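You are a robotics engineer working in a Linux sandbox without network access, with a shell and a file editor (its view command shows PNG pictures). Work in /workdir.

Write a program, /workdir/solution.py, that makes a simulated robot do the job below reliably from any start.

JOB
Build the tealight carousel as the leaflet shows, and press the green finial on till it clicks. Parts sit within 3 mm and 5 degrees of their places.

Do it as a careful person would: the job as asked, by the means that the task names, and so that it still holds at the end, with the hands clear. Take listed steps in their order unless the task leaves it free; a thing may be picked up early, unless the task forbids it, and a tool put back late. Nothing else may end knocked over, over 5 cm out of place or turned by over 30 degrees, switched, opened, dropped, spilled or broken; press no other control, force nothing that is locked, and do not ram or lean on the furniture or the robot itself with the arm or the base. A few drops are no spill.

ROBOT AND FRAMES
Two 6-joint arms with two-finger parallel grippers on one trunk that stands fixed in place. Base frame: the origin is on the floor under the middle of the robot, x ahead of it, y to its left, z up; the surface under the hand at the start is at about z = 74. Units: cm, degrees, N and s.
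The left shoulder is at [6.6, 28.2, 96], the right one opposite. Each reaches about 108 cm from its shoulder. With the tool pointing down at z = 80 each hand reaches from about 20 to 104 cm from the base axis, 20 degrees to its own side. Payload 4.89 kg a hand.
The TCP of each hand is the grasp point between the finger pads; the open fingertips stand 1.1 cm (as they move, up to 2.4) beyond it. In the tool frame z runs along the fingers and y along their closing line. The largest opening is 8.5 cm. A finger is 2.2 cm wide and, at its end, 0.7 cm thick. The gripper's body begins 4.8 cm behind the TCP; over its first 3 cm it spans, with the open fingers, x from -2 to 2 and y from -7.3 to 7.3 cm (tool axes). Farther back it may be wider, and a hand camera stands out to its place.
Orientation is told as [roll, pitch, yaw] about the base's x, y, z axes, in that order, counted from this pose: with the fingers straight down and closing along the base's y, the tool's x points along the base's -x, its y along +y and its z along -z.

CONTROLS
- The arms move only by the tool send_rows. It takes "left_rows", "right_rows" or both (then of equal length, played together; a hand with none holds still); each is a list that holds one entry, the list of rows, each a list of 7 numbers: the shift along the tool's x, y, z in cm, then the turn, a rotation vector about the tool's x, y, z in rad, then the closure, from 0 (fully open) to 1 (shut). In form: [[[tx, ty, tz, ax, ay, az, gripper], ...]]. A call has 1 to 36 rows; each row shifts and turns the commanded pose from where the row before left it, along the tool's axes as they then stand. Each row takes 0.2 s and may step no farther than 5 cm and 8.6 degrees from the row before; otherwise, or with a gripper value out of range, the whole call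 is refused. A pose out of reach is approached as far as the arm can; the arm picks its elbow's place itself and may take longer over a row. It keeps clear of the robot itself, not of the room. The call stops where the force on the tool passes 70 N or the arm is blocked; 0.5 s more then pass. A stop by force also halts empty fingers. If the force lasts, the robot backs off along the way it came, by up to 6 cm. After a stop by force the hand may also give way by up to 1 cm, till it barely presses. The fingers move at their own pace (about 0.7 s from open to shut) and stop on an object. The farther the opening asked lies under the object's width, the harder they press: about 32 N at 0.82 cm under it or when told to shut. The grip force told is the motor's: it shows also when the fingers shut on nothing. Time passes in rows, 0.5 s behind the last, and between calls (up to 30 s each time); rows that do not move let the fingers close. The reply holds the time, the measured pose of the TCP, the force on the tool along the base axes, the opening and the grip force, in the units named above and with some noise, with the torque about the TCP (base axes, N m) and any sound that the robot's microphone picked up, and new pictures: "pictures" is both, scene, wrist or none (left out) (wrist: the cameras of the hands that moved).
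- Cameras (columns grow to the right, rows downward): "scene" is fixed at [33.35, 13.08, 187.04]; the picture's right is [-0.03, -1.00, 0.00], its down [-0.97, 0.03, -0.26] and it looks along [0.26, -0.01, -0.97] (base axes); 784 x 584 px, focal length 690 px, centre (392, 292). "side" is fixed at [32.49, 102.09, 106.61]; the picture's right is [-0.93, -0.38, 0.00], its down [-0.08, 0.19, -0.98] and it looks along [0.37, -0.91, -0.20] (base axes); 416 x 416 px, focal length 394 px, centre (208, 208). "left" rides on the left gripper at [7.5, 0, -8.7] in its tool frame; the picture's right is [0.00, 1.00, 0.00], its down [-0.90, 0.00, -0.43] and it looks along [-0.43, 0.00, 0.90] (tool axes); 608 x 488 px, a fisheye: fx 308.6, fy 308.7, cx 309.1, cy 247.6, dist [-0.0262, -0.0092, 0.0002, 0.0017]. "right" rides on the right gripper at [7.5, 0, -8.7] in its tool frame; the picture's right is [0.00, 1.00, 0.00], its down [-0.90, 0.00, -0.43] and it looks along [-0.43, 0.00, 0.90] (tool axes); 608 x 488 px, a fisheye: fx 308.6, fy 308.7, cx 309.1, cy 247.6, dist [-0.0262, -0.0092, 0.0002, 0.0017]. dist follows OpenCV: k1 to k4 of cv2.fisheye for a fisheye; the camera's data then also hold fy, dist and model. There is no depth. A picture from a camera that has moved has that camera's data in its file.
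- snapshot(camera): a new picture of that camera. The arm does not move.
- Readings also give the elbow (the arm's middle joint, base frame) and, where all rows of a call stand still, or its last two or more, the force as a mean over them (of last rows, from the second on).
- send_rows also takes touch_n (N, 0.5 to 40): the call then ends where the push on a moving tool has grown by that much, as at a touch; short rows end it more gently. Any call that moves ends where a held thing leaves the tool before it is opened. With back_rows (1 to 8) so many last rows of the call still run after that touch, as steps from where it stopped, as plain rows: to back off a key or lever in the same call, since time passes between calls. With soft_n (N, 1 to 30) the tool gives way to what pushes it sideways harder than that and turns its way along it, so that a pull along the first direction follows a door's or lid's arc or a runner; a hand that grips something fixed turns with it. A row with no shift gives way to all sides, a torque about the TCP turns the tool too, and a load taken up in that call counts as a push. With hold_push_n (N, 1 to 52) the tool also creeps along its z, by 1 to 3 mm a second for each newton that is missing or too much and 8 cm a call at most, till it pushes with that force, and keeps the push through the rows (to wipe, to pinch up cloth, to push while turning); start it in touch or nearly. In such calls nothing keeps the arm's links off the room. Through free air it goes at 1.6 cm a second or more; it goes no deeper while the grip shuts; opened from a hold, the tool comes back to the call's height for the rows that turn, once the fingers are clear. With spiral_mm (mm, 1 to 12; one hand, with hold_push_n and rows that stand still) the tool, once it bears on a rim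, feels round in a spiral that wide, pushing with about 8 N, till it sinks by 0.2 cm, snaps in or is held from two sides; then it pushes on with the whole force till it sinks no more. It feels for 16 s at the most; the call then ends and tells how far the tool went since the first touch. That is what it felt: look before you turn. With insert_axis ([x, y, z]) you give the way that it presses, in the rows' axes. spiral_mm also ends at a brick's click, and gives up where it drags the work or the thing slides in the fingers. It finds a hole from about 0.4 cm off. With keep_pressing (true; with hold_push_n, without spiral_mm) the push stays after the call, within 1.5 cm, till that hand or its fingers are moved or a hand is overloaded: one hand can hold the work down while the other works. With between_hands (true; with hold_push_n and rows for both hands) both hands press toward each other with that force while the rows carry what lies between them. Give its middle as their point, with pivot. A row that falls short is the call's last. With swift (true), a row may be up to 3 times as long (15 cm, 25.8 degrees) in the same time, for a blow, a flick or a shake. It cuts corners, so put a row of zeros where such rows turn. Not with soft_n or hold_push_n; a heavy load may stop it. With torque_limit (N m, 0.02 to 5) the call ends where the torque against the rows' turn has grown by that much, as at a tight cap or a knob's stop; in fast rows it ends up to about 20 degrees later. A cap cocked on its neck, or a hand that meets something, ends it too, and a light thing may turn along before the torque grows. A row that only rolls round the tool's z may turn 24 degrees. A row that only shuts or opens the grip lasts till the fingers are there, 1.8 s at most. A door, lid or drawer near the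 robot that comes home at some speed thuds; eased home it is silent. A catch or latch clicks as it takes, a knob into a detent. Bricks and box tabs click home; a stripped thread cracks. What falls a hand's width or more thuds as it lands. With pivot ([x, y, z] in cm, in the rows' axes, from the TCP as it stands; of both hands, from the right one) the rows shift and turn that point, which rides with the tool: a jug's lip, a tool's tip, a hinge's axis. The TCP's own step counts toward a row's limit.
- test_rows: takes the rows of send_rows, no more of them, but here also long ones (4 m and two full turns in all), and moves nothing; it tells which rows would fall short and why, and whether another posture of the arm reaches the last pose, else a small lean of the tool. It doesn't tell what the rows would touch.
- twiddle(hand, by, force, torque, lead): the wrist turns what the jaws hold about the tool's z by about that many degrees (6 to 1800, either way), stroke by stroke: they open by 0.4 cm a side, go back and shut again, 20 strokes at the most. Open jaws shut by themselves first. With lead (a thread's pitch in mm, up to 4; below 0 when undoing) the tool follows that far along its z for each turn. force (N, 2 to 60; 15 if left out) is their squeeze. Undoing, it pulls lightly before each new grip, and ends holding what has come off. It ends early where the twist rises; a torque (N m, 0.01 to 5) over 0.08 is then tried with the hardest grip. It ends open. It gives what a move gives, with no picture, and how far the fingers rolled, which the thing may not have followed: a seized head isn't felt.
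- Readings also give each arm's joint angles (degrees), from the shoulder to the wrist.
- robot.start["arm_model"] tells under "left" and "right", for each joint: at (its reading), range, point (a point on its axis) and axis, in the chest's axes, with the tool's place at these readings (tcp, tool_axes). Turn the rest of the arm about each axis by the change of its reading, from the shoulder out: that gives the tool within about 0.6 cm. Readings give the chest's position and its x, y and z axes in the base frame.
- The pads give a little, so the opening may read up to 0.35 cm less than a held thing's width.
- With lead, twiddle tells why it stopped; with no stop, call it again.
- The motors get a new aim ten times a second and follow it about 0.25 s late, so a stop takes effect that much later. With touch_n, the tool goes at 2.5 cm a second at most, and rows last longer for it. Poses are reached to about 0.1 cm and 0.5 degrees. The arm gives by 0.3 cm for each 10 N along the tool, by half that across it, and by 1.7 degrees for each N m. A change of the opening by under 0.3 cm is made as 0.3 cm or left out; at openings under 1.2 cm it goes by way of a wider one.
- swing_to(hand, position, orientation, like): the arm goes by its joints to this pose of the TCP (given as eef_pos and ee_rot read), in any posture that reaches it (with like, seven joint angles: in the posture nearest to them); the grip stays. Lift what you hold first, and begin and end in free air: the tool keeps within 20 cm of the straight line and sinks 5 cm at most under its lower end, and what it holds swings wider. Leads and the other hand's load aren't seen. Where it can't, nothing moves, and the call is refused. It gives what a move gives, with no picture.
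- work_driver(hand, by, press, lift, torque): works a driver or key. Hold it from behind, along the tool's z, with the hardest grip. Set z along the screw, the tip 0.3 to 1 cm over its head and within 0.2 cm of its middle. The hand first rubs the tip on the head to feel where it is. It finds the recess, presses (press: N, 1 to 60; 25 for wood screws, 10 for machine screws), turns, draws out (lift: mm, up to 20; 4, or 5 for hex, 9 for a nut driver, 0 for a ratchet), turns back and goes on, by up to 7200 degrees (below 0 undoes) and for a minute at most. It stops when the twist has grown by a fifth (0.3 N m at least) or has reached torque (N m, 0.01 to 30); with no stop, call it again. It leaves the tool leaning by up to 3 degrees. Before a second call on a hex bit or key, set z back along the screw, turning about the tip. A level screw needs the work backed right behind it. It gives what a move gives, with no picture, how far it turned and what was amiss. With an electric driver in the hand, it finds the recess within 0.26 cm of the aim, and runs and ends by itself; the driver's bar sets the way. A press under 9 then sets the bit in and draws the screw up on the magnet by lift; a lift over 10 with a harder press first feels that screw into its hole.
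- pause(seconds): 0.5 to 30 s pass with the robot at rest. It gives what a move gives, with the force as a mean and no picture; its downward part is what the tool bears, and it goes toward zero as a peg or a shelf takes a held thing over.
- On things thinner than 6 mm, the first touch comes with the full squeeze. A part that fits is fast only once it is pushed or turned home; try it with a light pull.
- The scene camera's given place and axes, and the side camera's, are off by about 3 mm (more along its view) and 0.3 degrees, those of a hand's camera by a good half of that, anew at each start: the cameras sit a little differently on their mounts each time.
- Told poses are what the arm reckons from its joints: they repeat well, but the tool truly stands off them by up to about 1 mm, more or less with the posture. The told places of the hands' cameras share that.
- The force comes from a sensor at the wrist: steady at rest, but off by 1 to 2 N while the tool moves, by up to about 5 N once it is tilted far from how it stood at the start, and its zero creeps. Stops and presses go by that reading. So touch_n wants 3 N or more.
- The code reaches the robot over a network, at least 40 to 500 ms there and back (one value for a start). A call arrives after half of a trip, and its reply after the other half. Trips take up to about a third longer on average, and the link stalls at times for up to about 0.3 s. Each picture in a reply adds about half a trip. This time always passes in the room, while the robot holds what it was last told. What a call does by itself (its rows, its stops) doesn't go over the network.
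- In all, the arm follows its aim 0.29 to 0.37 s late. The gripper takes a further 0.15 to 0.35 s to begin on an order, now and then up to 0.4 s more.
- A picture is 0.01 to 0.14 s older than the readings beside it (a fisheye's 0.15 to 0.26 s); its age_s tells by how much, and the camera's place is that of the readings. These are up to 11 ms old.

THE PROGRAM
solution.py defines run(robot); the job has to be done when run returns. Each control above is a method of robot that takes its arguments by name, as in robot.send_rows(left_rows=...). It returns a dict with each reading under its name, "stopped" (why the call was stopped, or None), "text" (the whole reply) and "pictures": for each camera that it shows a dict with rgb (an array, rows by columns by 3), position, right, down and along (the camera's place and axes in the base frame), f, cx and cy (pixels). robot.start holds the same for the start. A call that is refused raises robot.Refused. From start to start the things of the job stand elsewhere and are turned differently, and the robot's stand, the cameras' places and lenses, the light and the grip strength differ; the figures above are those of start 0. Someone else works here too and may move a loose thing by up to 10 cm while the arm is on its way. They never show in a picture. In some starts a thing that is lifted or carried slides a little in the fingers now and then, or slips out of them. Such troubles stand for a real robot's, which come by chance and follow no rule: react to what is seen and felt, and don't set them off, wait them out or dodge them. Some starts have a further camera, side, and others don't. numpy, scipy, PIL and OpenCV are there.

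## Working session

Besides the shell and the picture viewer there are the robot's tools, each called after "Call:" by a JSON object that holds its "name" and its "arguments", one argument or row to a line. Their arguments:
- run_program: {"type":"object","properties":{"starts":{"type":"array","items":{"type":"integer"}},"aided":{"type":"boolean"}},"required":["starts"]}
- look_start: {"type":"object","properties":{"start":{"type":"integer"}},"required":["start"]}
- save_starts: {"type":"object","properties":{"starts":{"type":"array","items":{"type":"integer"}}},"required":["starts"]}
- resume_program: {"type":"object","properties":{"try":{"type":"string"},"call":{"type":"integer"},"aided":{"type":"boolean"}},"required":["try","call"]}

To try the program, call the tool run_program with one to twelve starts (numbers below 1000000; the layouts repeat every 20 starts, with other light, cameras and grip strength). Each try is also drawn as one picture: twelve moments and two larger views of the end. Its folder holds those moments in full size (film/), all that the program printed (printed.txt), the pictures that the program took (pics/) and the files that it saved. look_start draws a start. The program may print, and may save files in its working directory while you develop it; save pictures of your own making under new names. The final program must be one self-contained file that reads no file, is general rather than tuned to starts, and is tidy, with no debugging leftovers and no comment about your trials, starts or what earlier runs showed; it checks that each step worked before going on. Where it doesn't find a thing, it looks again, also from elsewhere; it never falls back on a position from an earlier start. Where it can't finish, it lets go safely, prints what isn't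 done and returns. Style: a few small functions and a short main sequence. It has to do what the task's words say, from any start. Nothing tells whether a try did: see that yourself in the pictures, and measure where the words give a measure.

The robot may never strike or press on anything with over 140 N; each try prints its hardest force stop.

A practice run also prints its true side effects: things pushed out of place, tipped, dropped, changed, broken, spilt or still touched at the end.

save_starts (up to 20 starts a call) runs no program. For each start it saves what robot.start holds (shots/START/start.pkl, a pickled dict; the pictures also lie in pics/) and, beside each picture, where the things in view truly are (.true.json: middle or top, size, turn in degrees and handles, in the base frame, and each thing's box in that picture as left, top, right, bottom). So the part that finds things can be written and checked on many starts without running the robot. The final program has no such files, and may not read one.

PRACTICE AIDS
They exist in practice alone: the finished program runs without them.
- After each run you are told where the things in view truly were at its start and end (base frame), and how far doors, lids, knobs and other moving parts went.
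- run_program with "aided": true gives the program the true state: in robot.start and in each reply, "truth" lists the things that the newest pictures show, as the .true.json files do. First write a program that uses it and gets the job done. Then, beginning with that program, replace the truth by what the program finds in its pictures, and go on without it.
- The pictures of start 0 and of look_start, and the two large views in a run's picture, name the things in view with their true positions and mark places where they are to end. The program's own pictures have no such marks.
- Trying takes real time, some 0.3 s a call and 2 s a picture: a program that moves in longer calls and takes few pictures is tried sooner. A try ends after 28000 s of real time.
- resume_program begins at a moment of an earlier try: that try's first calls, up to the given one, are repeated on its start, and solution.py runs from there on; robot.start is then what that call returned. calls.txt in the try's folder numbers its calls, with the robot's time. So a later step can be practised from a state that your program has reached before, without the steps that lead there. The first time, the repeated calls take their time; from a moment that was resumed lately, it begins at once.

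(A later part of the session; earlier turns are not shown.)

```bash
cd /workdir; cat dev/p1_geometry.py dev/p2_robot.py dev/p3_parts.py
```

```text
"""Builds the tealight carousel: tealights, mast, spindle, hub, vanes and finial, in that order.

The fixed camera finds the parts and the hand cameras measure them. A part that lies on its side is
passed from one hand to the other, so that it can be put in from above. Units: cm, degrees and N.
"""
import functools
import itertools
from collections import Counter, namedtuple

import cv2
import numpy as np
from scipy.spatial import ConvexHull, cKDTree
from scipy.spatial.transform import Rotation

X, Y, Z = np.eye(3)
TABLE = 74.0


# ---------------------------------------------------------------- poses (4 x 4 matrices)

def pose(position=(0, 0, 0), axes=np.eye(3)):
    T = np.eye(4)
    T[:3, 3], T[:3, :3] = position, axes
    return T


def shift(x=0.0, y=0.0, z=0.0):
    return pose((x, y, z))


def twist(step):
    """The pose of a six-vector: a shift, then a rotation vector in rad."""
    return pose(step[:3], cv2.Rodrigues(np.array(step[3:6], float))[0])


def untwist(T):
    return np.r_[T[:3, 3], Rotation.from_matrix(T[:3, :3]).as_rotvec()]


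def turn(axis, degrees):
    return twist(np.r_[0, 0, 0, np.radians(degrees) * np.asarray(axis)])


def inv(T):
    return np.linalg.inv(T)


def apply(T, points):
    """The points moved by a pose, or by each pose of a stack."""
    moved = np.asarray(points, float) @ np.swapaxes(T[..., :3, :3], -1, -2)
    return moved + (T[:3, 3] if T.ndim == 2 else T[:, None, :3, 3])


def norm(v):
    return np.linalg.norm(v, axis=-1)


def dot(a, b):
    return np.sum(a * b, -1)


def unit(v):
    return v / (norm(v)[..., None] + 1e-12)


def angle(a, b):
    return np.degrees(np.arccos(np.clip(dot(unit(a), unit(b)), -1, 1)))


def heading(T):
    return np.degrees(np.arctan2(T[1, 0], T[0, 0]))


def near(A, B, distance, degrees):
    way = untwist(inv(A) @ B)
    return norm(way[:3]) < distance and np.degrees(norm(way[3:])) < degrees


def wrap(degrees, period=360.0):
    return (degrees + period / 2) % period - period / 2


def aligning(a, b):
    """The least turn that takes direction a to direction b."""
    axis = np.cross(a, b)
    return turn(unit(axis) if norm(axis) > 1e-9 else X, angle(a, b))


def between(start, end, step):
    """Poses along the straight way from start (left out) to end."""
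    way = untwist(inv(start) @ end)
    count = int(max(norm(way[:3]), np.degrees(norm(way[3:])) / 4) / step) + 1
    return [start @ twist(way * k / count) for k in range(1, count + 1)]


# ---------------------------------------------------------------- shapes

def box(x, y, z):
    return np.array(list(itertools.product(x, y, z)), float)


def circle(radius, z, sides=40):
    a = np.linspace(0, 2 * np.pi, sides, endpoint=False)
    return np.c_[radius * np.cos(a), radius * np.sin(a), np.full(sides, z)]


def lathe(*profile, sides=40):
    return np.vstack([circle(radius, z, sides) for radius, z in profile])


def square(half, z):
    return circle(half * np.sqrt(2), z, 8)[1::2]


def edge_samples(a, b, normal_1, normal_2, pitch):
    """Rows of point, tangent and the two faces' normals, along the edge from a to b."""
    count = max(1, round(norm(b - a) / pitch))
    points = a + np.outer((np.arange(count) + 0.5) / count, b - a)
    return np.hstack([points, np.tile(np.r_[unit(b - a), normal_1, normal_2], (count, 1))])


class Shape:
    """Convex solids, with the rims of holes as level outlines that run anticlockwise seen from outside."""

    def __init__(self, solids, rims=(), pitch=0.15):
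        self.solids, self.rims, self.pitch = [np.asarray(solid, float) for solid in solids], rims, pitch
        self.hulls = [ConvexHull(solid) for solid in self.solids]
        self.planes = [np.unique(hull.equations.round(5), axis=0) for hull in self.hulls]
        self.corners = np.vstack(self.solids)
        self.middle = (self.corners.min(0) + self.corners.max(0)) / 2
        self.radius = norm(self.corners - self.middle).max()

    def edges(self):
        rows = []
        for hull in self.hulls:
            for face, others in enumerate(hull.neighbors):
                for corner, other in enumerate(others):
                    normals = hull.equations[[face, other], :3]
                    if face < other and normals[0] @ normals[1] < 0.99999:
                        ends = hull.points[np.delete(hull.simplices[face], corner)]
                        rows.append(edge_samples(*ends, *normals, self.pitch))
        for rim in self.rims:
            out = unit(np.cross(rim[1] - rim[0], rim[2] - rim[1]))
            for a, b in zip(rim, np.roll(rim, -1, 0)):
                rows.append(edge_samples(a, b, out, np.cross(out, unit(b - a)), self.pitch))
        return np.vstack(rows).reshape(-1, 4, 3)

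    @functools.cache
    def surface(self, pitch):
        """Points all over the surface, about pitch apart."""
        cloud = [self.corners]
        for solid, planes in zip(self.solids, self.planes):
            ticks = [np.linspace(a, b, int((b - a) / pitch) + 2) for a, b in zip(solid.min(0), solid.max(0))]
            points = np.stack(np.meshgrid(*ticks), -1).reshape(-1, 3)
            for _ in range(3):
                height = points @ planes[:, :3].T + planes[:, 3]
                near = np.abs(height.max(1)) < pitch / 2
                points = (points - height.max(1)[:, None] * planes[height.argmax(1), :3])[near]
            cloud.append(points)
        return np.vstack(cloud)

    def hides(self, points, eye, grow=-0.02):
        """Which of the points lie in or behind this shape as seen from eye, all in its own frame."""
        hidden = np.zeros(len(points), bool)
        for planes in self.planes:
            height = points @ planes[:, :3].T + planes[:, 3] - grow
            slope = (eye - points) @ planes[:, :3].T + 1e-12
            crossing = -height / slope
            enter = np.where(slope < 0, crossing, 0).max(1)
            hidden |= np.maximum(enter, 0) < np.where(slope > 0, crossing, 1).min(1)
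        return hidden
from p1_geometry import *


# ---------------------------------------------------------------- the robot's build

SIDES = {"left": 1, "right": -1}
DOWN = pose(axes=np.diag([-1.0, 1.0, -1.0]))
CAMERA = shift(7.5, 0, -8.7) @ turn(Y, -25.47) @ turn(Z, 90)
LIMITS = np.array([(-170, 170), (-54, 112), (14, 160), (-66, 273), (18, 162), (-175, 175)])
UPPER_ARM, FOREARM, OFFSET, WRIST, TOOL = 42.5, 39.2, 13.35, 10.0, 24.2
OPEN = 8.53


def fingertip(gap):
    """How far the fingertips stand beyond the TCP."""
    return np.sqrt(5.7 ** 2 - (gap / 2 - 0.6) ** 2) - 3.29


def pads(gap, tip):
    outline = [(1.07, tip - 3.72), (1.07, tip - 0.4), (0.95, tip - 0.12), (0.67, tip)]
    return [[(a * x, b * (gap / 2 + y), z) for x, z in outline for y in (0, 0.67) for a in (1, -1)] for b in (1, -1)]


@functools.cache
def gripper(gap):
    """The shapes of the fingers, of the body and of the camera, in the tool's frame."""
    h, tip = gap / 2, fingertip(gap)
    backs = [box((-1.07, 1.07), (s * (h + 0.6), s * (h + 1.35)), (tip - 3.8, tip - 0.6)) for s in (1, -1)]
    linkage = [(h + 0.05, tip - 3.75), (h + 1.4, tip - 3.6), (h + 2.9, tip - 4.4), (6.2 + h / 4, -6.3 - 0.65 * h),
               (4, -9.5), (0.6 + h / 10, -6)]
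    body = [[(x, s * y, z) for y, z in linkage for x in (-1.95, 1.95)] for s in (1, -1)]
    body += [box((-2, 2), (-4.2, 4.2), (-7.8, -4.8)), lathe((4, -14.2), (4, -7.8), sides=12),
             box((-5.2, -2.8), (-2, 2), (-12, -8.2))]
    return Shape(pads(gap, tip) + backs), Shape(body), Shape([box((3.5, 9.8), (-1.6, 1.6), (-12.5, -8.1))])


@functools.cache
def open_pads():
    """The edges of the open finger pads that show clearly in the hand's own camera."""
    shape, eye = Shape(pads(8.51, 1.065), pitch=0.05), CAMERA[:3, 3]
    points, _, first, second = shape.edges.transpose(1, 0, 2)
    contour = (dot(eye - points, first) > 0) != (dot(eye - points, second) > 0)
    shape.edges = shape.edges[contour & ((points[:, 2] > 0.06) | (points[:, 0] < -1) & (points[:, 2] > -2.1))]
    return shape


def arm_frame(side, q1):
    """The shoulder's centre, and the level directions along and across the arm's plane."""
    a = np.radians(-side * q1)
    along, across = np.c_[np.cos(a), np.sin(a), 0 * a], np.c_[-np.sin(a), np.cos(a), 0 * a]
    return np.array([6.0, 42.0 * side, 96.0]), along, across


def joints_for(side, tools):
    """The six joint angles for each tool pose, elbow up; NaN where it is out of reach."""
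    tools = np.reshape(tools, (-1, 4, 4))
    axis, tool_x = tools[:, :3, 2], tools[:, :3, 0]
    wrist = tools[:, :3, 3] - TOOL * axis - arm_frame(side, 0.0)[0]
    with np.errstate(invalid="ignore"):
        q1 = -np.degrees(side * np.arctan2(wrist[:, 1], wrist[:, 0]) + np.arcsin(OFFSET / norm(wrist[:, :2])))
        _, along, across = arm_frame(side, q1)
        link = unit(np.cross(axis, across))
        reach, height = dot(wrist - WRIST * link, along), (wrist - WRIST * link)[:, 2]
        q3 = np.arccos((reach ** 2 + height ** 2 - UPPER_ARM ** 2 - FOREARM ** 2) / (2 * UPPER_ARM * FOREARM))
        q2 = np.arctan2(reach, height) - np.arctan2(FOREARM * np.sin(q3), UPPER_ARM + FOREARM * np.cos(q3))
        q4 = q2 + q3 - np.arctan2(-link[:, 2], dot(link, along))
        q5 = np.arccos(-side * dot(axis, across))
        q6 = -side * np.arctan2(dot(np.cross(tool_x, link), axis), -dot(link, tool_x))
    joints = np.c_[q1, np.degrees(np.c_[q2, q3, q4, q5, q6])]
    joints[~np.all((joints > LIMITS[:, 0] + 4) & (joints < LIMITS[:, 1] - 4), 1)] = np.nan
    return joints


def arm_at(side, joints):
    """For each row of joint angles: the tool's pose, and the centres of balls that fill the arm."""
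    joints = np.reshape(joints, (-1, 6))
    shoulder, along, across = arm_frame(side, joints[:, 0])
    q2, q3, q4, q5, q6 = np.radians(joints[:, 1:].T[..., None])
    inward = -side * across
    elbow = shoulder + UPPER_ARM * (along * np.sin(q2) + Z * np.cos(q2))
    forearm = elbow + FOREARM * (along * np.sin(q2 + q3) + Z * np.cos(q2 + q3))
    link = along * np.cos(q2 + q3 - q4) - Z * np.sin(q2 + q3 - q4)
    wrist = forearm + OFFSET * inward + WRIST * link
    axis = inward * np.cos(q5) + np.cross(across, link) * np.sin(q5)
    tool_x = -link * np.cos(q6) + side * np.cross(axis, link) * np.sin(q6)
    tools = np.tile(np.eye(4), (len(joints), 1, 1))
    tools[:, :3] = np.stack([tool_x, np.cross(axis, tool_x), axis, wrist + TOOL * axis], -1)
    limbs = [(shoulder + 13.8 * inward, elbow + 13.8 * inward, 8), (elbow + 15 * inward, elbow - inward, 4),
             (elbow, forearm, 9), (forearm - 2 * inward, forearm + OFFSET * inward, 4),
             (wrist - 12.5 * link, wrist, 4), (wrist - 2.5 * axis, wrist + 8 * axis, 4)]
    balls = [a + (b - a) * share for a, b, count in limbs for share in np.linspace(0, 1, count)]
    return tools, np.stack(balls, 1)


BALL_RADII = np.r_[np.full(12, 7.0), np.full(9, 5.5), np.full(12, 4.8)]
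from p2_robot import *


# ---------------------------------------------------------------- the parts and how to hold them

Grip = namedtuple("Grip", "tool width cost final")
TILTS = (0, 10, -10, 20, -20, 30, -30, 45, -45)


def pinch(centre, across, toward, width):
    """The tool's pose that puts the middle of the pads' ends at centre, with the fingers pointing toward."""
    return pose(centre - toward * (fingertip(width) - 1.07), np.c_[np.cross(across, toward), across, toward])


def from_above(width, x, floor, flips=(1,), backs=(0,), tilts=TILTS):
    """Grips that a part can be put in with: the pads stay above floor, whatever their tilt."""
    grips = []
    for tilt, flip, back in itertools.product(tilts, flips, backs):
        sin, cos = np.sin(np.radians(tilt)), np.cos(np.radians(tilt))
        centre = np.array([x + back * np.sign(tilt), 0, floor + 0.4 + 0.675 * (abs(sin) + cos)])
        cost = (tilt / 35) ** 2 + back + (tilt < 0) * 0.1 + (flip < 0)
        if back == 0 or abs(tilt) > 25:
            grips.append(Grip(pinch(centre, flip * Y, -sin * X - cos * Z, width), width, cost, True))
    return grips


def fan(width, centre, across, side, tilts, back, cost=0.0):
    """Grips to pick a part up with and pass it on: from one side, tilted about the closing line."""
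    return [Grip(pinch(centre + back * side, flip * across, -apply(turn(across, tilt), side), width), width, cost, False)
            for tilt in tilts for flip in (1, -1)]


def round_grips(width, floor, waist, waist_width, backs=(0, 0.7)):
    passing = [fan(waist_width, waist * Z, Y, X, range(-30, 91, 15), back, back) for back in backs]
    return from_above(width, 0, floor, backs=backs) + sum(passing, [])


def vane_grips():
    grips = from_above(0.78, 1.6, 0.3, flips=(1, -1), tilts=TILTS[:7])
    width, normal = BLADE[:3, 1], BLADE[:3, 2]
    for side in (1, -1):
        for x, back, cost in ((7.5, 1.4, 0.0), (6.7, 1.3, 0.2), (8.8, 1.4, 0.3)):
            grips += fan(0.2, x * X + 0.6 * Z, side * normal, side * width, range(-60, 31, 15), back, cost)
        for back in (0.6, 0.85, 1.1):
            grips += fan(0.8, -1.6 * Z, side * X, side * Y, range(-90, 31, 15), back, 2 * back)
            grips += fan(1.2, 2.1 * X + 0.6 * Z, Z, side * Y, range(-30, 31, 15), back, 2 * back)
    return grips


class Kind:
    """A sort of thing: its shape, the marks on it that show its colour, and the ways it rests and is held.

    A rest is the direction that is up, with the height of the lowest point if that is off the table.
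    """

    def __init__(self, name, colour, shape, rests=(Z,), grips=(), marks=None, yaws=range(0, 360, 10), turned=False):
        self.name, self.colour, self.shape, self.marks = name, colour, shape, marks or shape
        self.grips, self.turned = grips, turned
        self.spins = np.array([turn(Z, yaw) for yaw in range(0, 360 if turned else 1, 15)])
        self.rests = []
        for rest in rests:
            T = aligning(unit(np.array(rest[:3], float)), Z)
            T = shift(*-apply(T, self.marks.middle)[:2], sum(rest[3:]) - apply(T, shape.corners)[:, 2].min()) @ T
            self.rests += [turn(Z, yaw) @ T for yaw in ([0] if turned and abs(T[2, 2]) > 0.99 else yaws)]


def leaflet_drawings():
    """The larger coloured drawings on the slanted card: middle and half axes, across it and up it."""
    ovals = [(16.5, 18.9, 3.6, 2.3), (8.3, 18.3, 3.6, 2.3), (0.2, 17.6, 3.6, 2.3), (-7.9, 17.1, 3.6, 2.3),
             (-16, 20.2, 2, 1.9), (-18.5, 26, 1.2, 1.1), (13.9, 25.6, 1.2, 0.8), (16.3, 3, 3, 1.9),
             (8.3, 3, 2.2, 1.8), (-1.9, 4, 4.2, 2.5), (-14, 6.6, 4.9, 4.8)]
    return Shape([apply(turn(Y, -60), lathe((1, 0), (1, 0.05), sides=20) * (b, a, 1) + (v, y, 0))
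                  for y, v, a, b in ovals], pitch=0.6)


BLADE = shift(z=0.6) @ turn(X, 30)
RINGS = [turn(Z, 45 + 90 * k) @ shift(6.6, 0, 1.8) for k in range(4)]
HOLES = [turn(Z, 60 * k) @ shift(1.825, 0, 2.6) for k in range(6)]

BASE = Kind("base", "brown", Shape(
    [lathe((9.8, 0), (9.8, 1.5), (9.5, 1.8), sides=64), lathe((1.9, 1.8), (1.9, 4))]
    + [apply(ring, lathe((2.28, 0), (2.28, 0.5))) for ring in RINGS],
    [circle(1.2, 4)] + [apply(ring, circle(2.07, 0.5)) for ring in RINGS], pitch=0.3), turned=True)
TEALIGHT = Kind("tealight", "white", Shape([lathe((1.9, 0), (1.9, 1.7))]), (Z, X),
                round_grips(3.8, 0.8, 0.85, 3.8, (0,)), Shape([lathe((1.9, 1.6), (1.9, 1.7))]), turned=True)
MAST = Kind("mast", "green", Shape([lathe((1.1, 0), (1.1, 11.5))], [circle(0.48, 11.5)]), (Z, (*Z, 0.6), X),
            round_grips(2.2, 8.3, 1.6, 2.2), turned=True)
SPINDLE = Kind("spindle", "brass", Shape([lathe((0.38, 0), (0.38, 1.8), sides=24), lathe((0.9, 1.8), (0.9, 3.2)),
                                          lathe((0.385, 3.2), (0.385, 6.8), (0.26, 7), sides=24)]),
               (Z, X, (1, 0, -0.14)), round_grips(1.8, 2.0, 0.2, 0.76), turned=True)
HUB = Kind("hub", "red", Shape([lathe((2.9, 0), (2.9, 2.6))],
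                               [circle(0.41, 2.6, 16)] + [apply(hole, square(0.41, 0)) for hole in HOLES]),
           (Z, X, -Z), round_grips(5.8, 0.9, 1.3, 5.8, (0,)), turned=True)
VANE = Kind("vane", "wood", Shape(
    [box((-0.4, 3.6), (-0.39, 0.39), (0, 1.2)), np.vstack([square(0.4, 0), square(0.4, -1.74), square(0.24, -2)]),
     apply(BLADE, np.vstack([box([x], (-y, y), (-0.1, 0.1)) for x, y in ((3.3, 0.9), (8.5, 1.9), (9.6, 1.2))]))]),
    ((0.144, 1, 0), (0.144, -1, 0), (0, 0.75, -0.67), (0, 0.22, -1), (-0.2, -0.6, 0.77), (*Z, 0.8)), vane_grips())
FINIAL = Kind("finial", "green", Shape([lathe((0.89, 0), (0.89, 2.67), (0.62, 3.15), (0.39, 3.31), (0.1, 3.4))],
                                       [circle(0.45, 0, 20)[::-1]]), (X, Z), round_grips(1.78, 1.4, -0.1, 1.78), turned=True)
HOLDER = Kind("holder", "grey", Shape([box((-14, 14), (-2.4, 2.4), (0, 2.8))], pitch=0.4), yaws=range(0, 180, 5))
BLOCK = Kind("block", "wood", Shape([box((-5.5, 5.5), (-2.5, 2.5), (0, 2.6))], pitch=0.3), yaws=range(0, 180, 10))
LEAFLET = Kind("leaflet", "brown", Shape([np.vstack([box((0, 19), (-21, 21), [0]), box([15.3], (-21, 21), [26.5])])]),
               marks=leaflet_drawings(), yaws=range(-45, 46, 3))

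# The wall with its sill, from the wall's foot; the robot's trunk; the table's right end, where other work lies.
WALL = Shape([box((0, 1), (-90, 90), (TABLE, 135)), box((-5.6, 0), (-90, 90), (90.8, 92.8))])
KEEP_OFF = Shape([box((10, 19), (-55, 55), (TABLE, 83)), box((20, 76), (-80, -48), (TABLE, 81)),
                  box((76, 100), (-80, -58), (TABLE, 96))])

SYMMETRY = {BASE: 90, HUB: 60}
STOCK = {BASE: 1, LEAFLET: 1, BLOCK: 1, HOLDER: 1, MAST: 1, HUB: 1, FINIAL: 1, TEALIGHT: 4, VANE: 6, SPINDLE: 1}

# The steps in their order: what a part is put onto, its places there, how far it goes in, and how far short of
# that it may be let go.
Step = namedtuple("Step", "host seats depth slack")
STEPS = {TEALIGHT: Step(BASE, RINGS, 0.5, 0.25), MAST: Step(BASE, [shift(z=1.8)], 2.2, 0.8),
         SPINDLE: Step(MAST, [shift(z=9.7)], 1.8, 0.8), HUB: Step(SPINDLE, [shift(z=3.2)], 3.8, 1.3),
         VANE: Step(HUB, HOLES, 2.0, 0.8), FINIAL: Step(HUB, [shift(z=2.85)], 1.0, 0.4)}


class Thing:
    """One thing in the room. host is the thing that it has been built onto."""

    def __init__(self, kind, T):
        self.kind, self.pose, self.host, self.tries = kind, T, None, 0

    @property
    def figure(self):
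        return self.kind.shape, self.pose

    @property
    def middle(self):
        return apply(self.pose, self.kind.shape.middle)

    def contains(self, points):
        local = apply(inv(self.pose), points)
        return np.any([(local @ planes[:, :3].T + planes[:, 3]).max(1) < -0.3 for planes in self.kind.shape.planes], 0)

    def stands_on(self, other):
        return self is other or self.host is not None and self.host.stands_on(other)
```

```bash
cd /workdir; cat dev/p4_vision.py dev/p5_find.py
```

```text
from p3_parts import *


# ---------------------------------------------------------------- pictures

HUES = {"wood": (24, 46, 0.2), "brown": (-12, 46, 0.17), "red": (-20, 12, 0.16), "green": (64, 170, 0.14),
        "brass": (34, 62, 0.25), "teal": (160, 198, 0.4)}
Fit = namedtuple("Fit", "score pose")


def best(fits):
    return max(fits, key=lambda fit: fit.score)


class View:
    """A picture, its camera's pose, and the shapes of the robot that may screen off a part of it."""

    def __init__(self, picture, camera, screens, hand=None):
        self.lens, self.camera, self.screens, self.hand = picture, camera, screens, hand
        self.image = cv2.GaussianBlur(picture["rgb"].astype(np.float32), (0, 0), 0.6)

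    @property
    def eye(self):
        return self.camera[:3, 3]

    def spread(self, off_axis):
        """How far from the picture's centre, in focal lengths, a ray at this angle lands."""
        if "dist" not in self.lens:
            return np.tan(np.minimum(off_axis, 1.4))
        return off_axis * np.polyval([*self.lens["dist"][::-1], 1], off_axis ** 2)

    def project(self, points):
        local = apply(inv(self.camera), points)
        spread = self.spread(np.arctan2(norm(local[..., :2]), local[..., 2]))
        focal = (self.lens["f"], self.lens.get("fy", self.lens["f"]))
        return unit(local[..., :2]) * spread[..., None] * focal + (self.lens["cx"], self.lens["cy"])

    def pixels(self, points):
        """The rows and the columns of the pixels nearest to the points."""
        return np.clip(self.project(points).round().astype(int)[:, ::-1], 0, np.array(self.image.shape[:2]) - 1).T

    def hit(self, pixel, point):
        """Where the ray through a pixel comes down to the height of a point."""
        offset, angles = (pixel - np.array([self.lens["cx"], self.lens["cy"]])) / self.lens["f"], np.linspace(0, 1.4, 200)
        off_axis = np.interp(norm(offset), self.spread(angles), angles)
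        ray = self.camera[:3, :3] @ np.r_[unit(offset) * np.sin(off_axis), np.cos(off_axis)]
        return self.eye + ray * (point[2] - self.eye[2]) / ray[2]

    def scale(self, point):
        return self.lens["f"] / norm(point - self.eye)

    def contour(self, solid):
        """The pixels round a convex solid, whose straight edges a fisheye bends."""
        rays = apply(aligning(solid.mean(0) - self.eye, Z), solid - self.eye)
        flat = (rays[:, :2] / np.maximum(rays[:, 2:], 0.1)).astype(np.float32)
        rim = solid[cv2.convexHull(flat, returnPoints=False)[:, 0]]
        return self.project(np.linspace(rim, np.roll(rim, -1, 0), 8, endpoint=False, axis=1).reshape(-1, 3))

    def draw(self, figures, grow=0):
        """A mask of the posed shapes."""
        mask = np.zeros(self.image.shape[:2], np.uint8)
        for shape, T in figures:
            if angle(apply(T, shape.middle) - self.eye, self.camera[:3, 2]) < 100:
                for solid in shape.solids:
                    cv2.fillPoly(mask, [np.clip(self.contour(apply(T, solid)), -3000, 3000).round().astype(np.int32)], 1)
        return cv2.dilate(mask, np.ones((2 * grow + 1,) * 2, np.uint8)) > 0

    def stamp(self, shape, T, zoom, half):
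        """A small mask of one posed shape, centred on its middle."""
        mask, centre = np.zeros((2 * half + 1,) * 2, np.uint8), self.project(apply(T, shape.middle))
        pixels = np.round(16 * ((self.project(apply(T, shape.corners)) - centre) * zoom + half)).astype(np.int32)
        for solid in np.split(pixels, np.cumsum([len(solid) for solid in shape.solids[:-1]], dtype=int)):
            cv2.fillConvexPoly(mask, cv2.convexHull(solid), 1, shift=4)
        return mask

    def colours(self):
        """Masks of the colours, taking the table for white."""
        brightness = self.image.max(2)
        plain = (self.image.min(2) > 0.72 * brightness) & (brightness > np.percentile(brightness, 60))
        white = np.median(self.image[plain], 0) if plain.any() else np.full(3, 180, np.float32)
        hue, saturation, value = cv2.split(cv2.cvtColor(self.image / white, cv2.COLOR_RGB2HSV))
        masks = {name: ((hue - low) % 360 < high - low) & (saturation > least) & (value > 0.14)
                 for name, (low, high, least) in HUES.items()}
        red = self.image[..., 0]
        around = cv2.resize(cv2.medianBlur(red[::8, ::8].astype(np.uint8), 31), red.shape[::-1])
        around = np.maximum(around, 0.9 * white[0])
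        masks["white"] = (red - around > 0.45 * (255 - around)) & (saturation < 0.22)
        gleams = (value > 1.1) & cv2.dilate(masks["brass"].astype(np.uint8), np.ones((7, 7), np.uint8)).astype(bool)
        masks["brass"] |= gleams & masks["white"]
        masks["grey"] = (value < 0.85) & (saturation < 0.25) & (saturation > 0.02) & (np.abs(hue - 230) < 50)
        return masks

    def screened(self):
        return self.draw(self.screens, 2)

    def evidence(self, kind, others):
        """1 where the picture has the kind's colour, -1 where it has not, and between where that tells little."""
        alike = [thing for thing in others if thing.kind.colour == kind.colour or thing.kind is LEAFLET
                 or kind.colour == "brass" and thing.kind.colour in ("wood", "brown")]
        coloured = self.colours[kind.colour] & ~self.draw([thing.figure for thing in alike], 2)
        doubtful = self.screened | self.draw([thing.figure for thing in others], 2)
        return np.where(coloured, 1, np.where(doubtful, -0.4, -1)).astype(np.float32)

    def shown(self, shape, T, points, others):
        """The indices of those points of a posed shape that the picture shows."""
        pixels = self.project(apply(T, points))
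        inside = np.all((pixels > 8) & (pixels < np.array(self.image.shape[1::-1]) - 8), 1)
        if "dist" in self.lens:
            inside &= norm(pixels - (self.lens["cx"], self.lens["cy"])) < 295
        shown = np.flatnonzero(inside & ~shape.hides(points, apply(inv(T), self.eye)))
        screens = self.screens + [thing.figure for thing in others]
        if screens:
            sight = unit(apply(T, shape.middle) - self.eye)
            aside = norm(np.cross([apply(place, screen.middle) - self.eye for screen, place in screens], sight))
            for (screen, place), distance in zip(screens, aside):
                if distance < screen.radius + 1.5 * shape.radius:
                    back = inv(place)
                    shown = shown[~screen.hides(apply(back @ T, points[shown]), apply(back, self.eye), 0.08)]
        return shown

    def outline(self, shape, T, others):
        """The points on the edges that show, in the shape's frame, with their pixels and normals in the picture."""
        points, _, first, second = shape.edges.transpose(1, 0, 2)
        sight = apply(inv(T), self.eye) - points
        one, two = dot(sight, first) > 0, dot(sight, second) > 0
        edges = shape.edges[(one != two) | one & two & (dot(first, second) < 0.8)]
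        edges = edges[self.shown(shape, T, edges[:, 0], others)]
        pixels = self.project(apply(T, edges[:, 0]))
        along = unit(self.project(apply(T, edges[:, 0] + 0.02 * edges[:, 1])) - pixels)
        return edges[:, 0], pixels, along[:, ::-1] * (-1, 1)

    def tint(self, kind, T, others):
        """For evenly spread pixels at which a thing should show, whether they have its colour."""
        pitch, points = kind.marks.radius / 16, kind.marks.surface(kind.marks.radius / 16)
        pixels = self.pixels(apply(T, points[self.shown(kind.marks, T, points, others)]))
        spread = np.unique(pixels // (pitch * self.scale(T[:3, 3])), axis=1, return_index=True)[1]
        return self.colours[kind.colour][tuple(pixels[:, spread])]

    def edge_offsets(self, pixels, normals, reach):
        """How far along each normal the likeliest edge lies, in pixels; NaN where there is none."""
        if not len(pixels):
            return np.zeros(0)
        steps, profile = np.arange(-reach - 1, reach + 1.01, 0.5), 0
        for aside in (-1.5, 0, 1.5):
            grid = (pixels + aside * normals[:, ::-1] * (1, -1))[:, None] + steps[:, None] * normals[:, None]
            profile = profile + cv2.remap(self.image, grid.astype(np.float32), None, cv2.INTER_LINEAR) / 3
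        slope, steps = norm(profile[:, 2:] - profile[:, :-2]), steps[2:-2]
        before, here, after = slope[:, :-2], slope[:, 1:-1], slope[:, 2:]
        merit = ((here >= before) & (here >= after) & (here > 6)) * np.sqrt(here) * np.exp(-1.4 * (steps / reach) ** 2)
        offsets = steps + 0.25 * (before - after) / np.minimum(before - 2 * here + after, -1e-6)
        return np.where(merit.max(1) > 0, offsets[np.arange(len(pixels)), merit.argmax(1)], np.nan)


def match(view, evidence, shape, poses, reach=None):
    """How well the shape fits the evidence in each pose. With a reach, each is slid level to its best place."""
    middles = apply(np.array(poses), [shape.middle])[:, 0]
    centre, scale = view.project(middles.mean(0)), view.scale(middles.mean(0))
    zoom = min(1.0, 26 / (shape.radius * scale))
    half = int(1.3 * shape.radius * scale * zoom) + 4
    offsets = np.round((view.project(middles) - centre) * zoom).astype(int)
    slack = int(reach * scale * zoom) if reach else np.abs(offsets).max()
    frame = np.c_[zoom * np.eye(2), half + slack - zoom * centre]
    field = cv2.warpAffine(cv2.GaussianBlur(evidence, (0, 0), 0.4 / zoom), frame, (2 * (half + slack) + 1,) * 2)
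    fits = []
    for T, middle, (column, row) in zip(poses, middles, offsets + slack):
        body = view.stamp(shape, T, zoom, half)
        ring = cv2.dilate(body, np.ones((5, 5), np.uint8)) - body
        template = np.float32(0.6 * body / max(body.sum(), 1) - 0.4 * ring / max(ring.sum(), 1))
        if reach:
            _, score, _, spot = cv2.minMaxLoc(cv2.matchTemplate(field, template, cv2.TM_CCORR))
            fits.append(Fit(score, pose(view.hit(centre + (np.array(spot) - slack) / zoom, middle) - middle) @ T))
        else:
            fits.append(Fit(float(np.sum(field[row:row + len(body), column:column + len(body)] * template)), T))
    return fits


def refine(views, shape, T, frame, doubt, others=(), reaches=(6, 4, 3, 2, 2)):
    """Moves a shape till its edges lie on those of the pictures; the score is the share of them that do.

    doubt tells how far the pose may be off, along and about the axes of frame. In the score, the edges of
    each direction count about alike, however few they are.
    """
    def moved(step):
        return frame @ twist(step) @ inv(frame) @ T

    state, prior = np.zeros(6), np.diag(np.r_[doubt[:3], np.radians(doubt[3:])] ** -2.0)
    for reach in reaches:
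        slopes, offsets, directions = [], [], []
        for view in views:
            points, pixels, normals = view.outline(shape, moved(state), others)
            offsets.append(view.edge_offsets(pixels, normals, reach))
            directions += list(4 * len(offsets) + np.round(np.arctan2(*normals.T) / np.pi * 4).astype(int) % 4)
            slopes.append(np.stack([dot(view.project(apply(moved(state + nudge), points)) - pixels, normals) / 1e-4
                                    for nudge in 1e-4 * np.eye(6)], 1))
        slopes, offsets, step = np.vstack(slopes), np.nan_to_num(np.concatenate(offsets), nan=99), np.zeros(6)
        for _ in range(8):
            weights = (1 + ((offsets - slopes @ step) / max(0.7, reach / 3)) ** 2) ** -2 * 600 / max(len(offsets), 80)
            step = np.linalg.solve(slopes.T * weights @ slopes + prior, slopes.T * weights @ offsets - prior @ state)
        state = state + step
    shares = 1 / (np.bincount(directions + [0])[directions] + 15)
    return Fit(shares[np.abs(offsets - slopes @ step) < 0.9].sum() / max(shares.sum(), 0.8), moved(state))
from p4_vision import *


# ---------------------------------------------------------------- finding things

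WORKTOP = Shape([box((26, 103), (-54, 64), (TABLE, TABLE + 1))])
FLAT, FREE = (1, 1, 0.04, 0.5, 0.5, 15), (1, 1, 1, 15, 15, 15)


def resting_poses(kind, point):
    return shift(*point[:2], TABLE) @ np.array(kind.rests)


def tumbled_poses(kind, point):
    """Poses with the middle at point, in which a thing may lie or lean on another."""
    leans = [turn(Y, 90 - slope) for slope in range(-90, 91, 15)] if kind.turned else [
        turn(Y, pitch) @ turn(X, roll) for pitch in range(-30, 31, 15) for roll in range(0, 360, 30)]
    return [pose(point) @ turn(Z, yaw) @ lean @ pose(-kind.shape.middle) for lean in leans for yaw in range(0, 360, 12)]


def distinct(kind, fits, count):
    """The best so many fits that differ from each other in their turn or height."""
    def differ(A, B):
        return angle(A[:3, 2 * kind.turned:3].T, B[:3, 2 * kind.turned:3].T).max() > 25 or abs(A[2, 3] - B[2, 3]) > 0.5

    kept = []
    for fit in sorted(fits, key=lambda fit: -fit.score):
        if len(kept) < count and all(differ(fit.pose, other.pose) for other in kept):
            kept.append(fit)
    return kept


def judge(views, kind, T, frame, doubt, others, reaches=(6, 4, 3, 2, 2), colour=0.2):
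    """Refines a pose; the score, up to 1, tells how well its edges and its colour agree with the pictures."""
    fit = refine(views, kind.marks if kind is LEAFLET else kind.shape, T, frame, doubt, others, reaches)
    tints = np.concatenate([view.tint(kind, fit.pose, others) for view in views])
    points = apply(fit.pose, kind.shape.surface(kind.shape.radius / 12))
    buried = sum(other.contains(points).mean() for other in others if fit.pose[2, 2] < 0.98
                 and norm(other.middle - points[0]) < other.kind.shape.radius + 2 * kind.shape.radius)
    return Fit((1 - colour) * fit.score + colour * tints.sum() / max(len(tints), 20) - 2 * buried, fit.pose)


def triangulate(views, kind, fits):
    """One fit from those that two views have of a thing in the same turn."""
    rays = [unit(apply(fit.pose, kind.marks.middle) - view.eye) for view, fit in zip(views, fits)]
    lengths = np.linalg.lstsq(np.c_[rays[0], -rays[1]], views[1].eye - views[0].eye)[0]
    one, two = (view.eye + length * ray for view, length, ray in zip(views, lengths, rays))
    T = pose((one + two) / 2 - apply(fits[0].pose, kind.marks.middle)) @ fits[0].pose
    return Fit((fits[0].score + fits[1].score) / 2 - 0.1 * norm(one - two), T)


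def identify(views, kind, poses, reach, others):
    """The best of the poses, slid to its place and refined: on the table with one view, anywhere with two."""
    evidence = [view.evidence(kind, others) for view in views]
    matches = [match(view, field, kind.marks, poses, reach) for view, field in zip(views, evidence)]
    if len(views) == 1:
        guesses, doubt = distinct(kind, matches[0], 3), FLAT
    else:
        guesses, doubt = distinct(kind, [triangulate(views, kind, pair) for pair in zip(*matches)], 10), FREE
    guesses = [T @ turn(Z, yaw) for _, T in guesses for yaw in range(0, SYMMETRY.get(kind, 1) if T[2, 2] > 0.9 else 1, 8)]
    reaches = (6, 4, 3, 2, 2) if "dist" in views[0].lens or kind.shape.radius > 12 else (3, 2, 1.5)
    fits = [judge(views, kind, T, pose(apply(T, kind.shape.middle)), doubt, others, reaches, 0.5) for T in guesses]
    return best(Fit(0.7 * score + 0.3 * match(views[0], evidence[0], kind.marks, [T])[0].score - 0.08 * (T[2, 2] < -0.5), T)
                for score, T in fits)


def find_grip(views, hand, others):
    """Where the held part is. It may have slid along the pads or turned between them, but likelier has not."""
    kind, expected, frame = hand.held.kind, hand.held.pose, hand.tool @ shift(z=fingertip(hand.width) - 1.07)

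    def merit(fit):
        return fit.score - 0.06 * norm(untwist(inv(frame) @ fit.pose @ inv(expected) @ frame) * (1, 1, 1, 3, 3, 3))

    steps = np.arange(-1.25, 1.3, 0.25)
    slides = [frame @ shift(x, 0, z) @ turn(Y, tilt) @ inv(frame) @ expected for x, z, tilt in box(steps, steps, range(-36, 37, 6))]
    guesses = sorted(match(views[-1], views[-1].evidence(kind, others), kind.shape, slides), key=merit, reverse=True)
    return max((judge(views, kind, T, frame, (0.2, 0.04, 0.2, 0.4, 3, 0.4), others, (8, 6, 4, 3, 2, 2))
                for T in [expected] + [guess.pose for guess in guesses[:18:3]]), key=merit)


def find_wall(view):
    """How far ahead the wall stands, by the edges of its foot and of its sill."""
    places, merit = np.arange(95, 112, 0.25), 0
    for x, z in ((0, TABLE), (-5.7, 90.8), (-5.4, 92.8)):
        edge, contrasts = box([x], range(-40, 10, 2), [z]), []
        for place in places:
            seen = edge[view.shown(WALL, shift(place), edge, ())] + place * X
            before, behind = (view.image[tuple(view.pixels(seen + step * (X + Z)))].sum(1) for step in (-0.25, 0.25))
            contrasts.append(abs(np.median(before - behind)) if len(seen) > 5 else 0)
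        merit = merit + np.sqrt(np.convolve(contrasts, np.hanning(7), "same"))
    return places[merit.argmax()]


def find_cloth(view):
    """Points over the teal cloth, as high as the things that lie on it."""
    spots = box(range(22, 90), range(-60, -20), [TABLE + 1.5])
    teal = cv2.erode((view.colours["teal"] & ~view.screened).astype(np.uint8), np.ones((7, 7), np.uint8))
    spots = spots[np.pad(teal[1:-1, 1:-1], 1)[tuple(view.pixels(spots))] > 0]
    return np.vstack([spots + height * Z for height in (0, 1.5, 3, 4.5)])


def still_there(view, thing, others):
    """Whether the picture bears out where a thing is thought to be, or at least does not deny it."""
    marks = thing.kind.marks
    if match(view, view.evidence(thing.kind, others), marks, [thing.pose], 1.5)[0].score > 0.35:
        return True
    return view.screened[tuple(view.pixels(apply(thing.pose, marks.corners)))].mean() > 0.3


def likeliest_point(views, kind, others, around):
    """The point, near or below the given one, at which all the views show most of the kind's colour."""
    span = np.arange(-8, 8.1, 0.3)
    points, votes = box(around[0] + span, around[1] + span, np.arange(TABLE + 0.6, max(around[2], TABLE + 4) + 2, 0.3)), 0
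    for view in views:
        blurred = cv2.GaussianBlur(view.evidence(kind, others), (0, 0), 0.6 * view.scale(around))
        votes = votes + np.pad(blurred[1:-1, 1:-1], 1, constant_values=-1)[tuple(view.pixels(points))]
    return points[votes.argmax()]


def search(view, kind, count, others):
    """Up to count things of a kind on the worktop, leaving aside what the other things account for."""
    found, untried, known = [], view.draw([(WORKTOP, np.eye(4))]) & ~view.screened, list(others)
    evidence = view.evidence(kind, known)
    while sum(fit.score > 0.75 for fit in found) < count:
        _, labels, stats, centres = cv2.connectedComponentsWithStats(((evidence > 0) & untried).astype(np.uint8))
        if len(stats) < 2:
            break
        blob = 1 + stats[1:, cv2.CC_STAT_AREA].argmax()
        seed = view.hit(centres[blob], Z * (TABLE + min(kind.shape.middle[2], 5)))
        if stats[blob, cv2.CC_STAT_AREA] / view.scale(seed) ** 2 < 0.12 * kind.shape.radius ** 1.5:
            break
        reach = stats[blob, 2:4].max() / view.scale(seed) / 2 + kind.shape.radius * (1 if kind is LEAFLET else 0.4)
        while reach > 1.5:
            rough = best(match(view, evidence, kind.marks, resting_poses(kind, seed), min(reach, 40)))
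            seed, reach = apply(rough.pose, kind.marks.middle), reach / 5
        fit = identify([view], kind, resting_poses(kind, seed), 1.5, known) if rough.score > 0.2 else rough
        fresh = fit.score > 0.45 and view.draw([(kind.shape, fit.pose)])[labels == blob].mean() > 0.1
        if fresh:
            found.append(fit)
            known.append(Thing(kind, fit.pose))
            evidence = view.evidence(kind, known)
        untried &= ~view.draw([(kind.shape, fit.pose)], 2) if fresh else labels != blob
    search.log = [round(f.score, 2) for f in found]  # DEBUG
    return [Thing(kind, fit.pose) for fit in sorted(found, key=lambda fit: -fit.score)[:count]]
```

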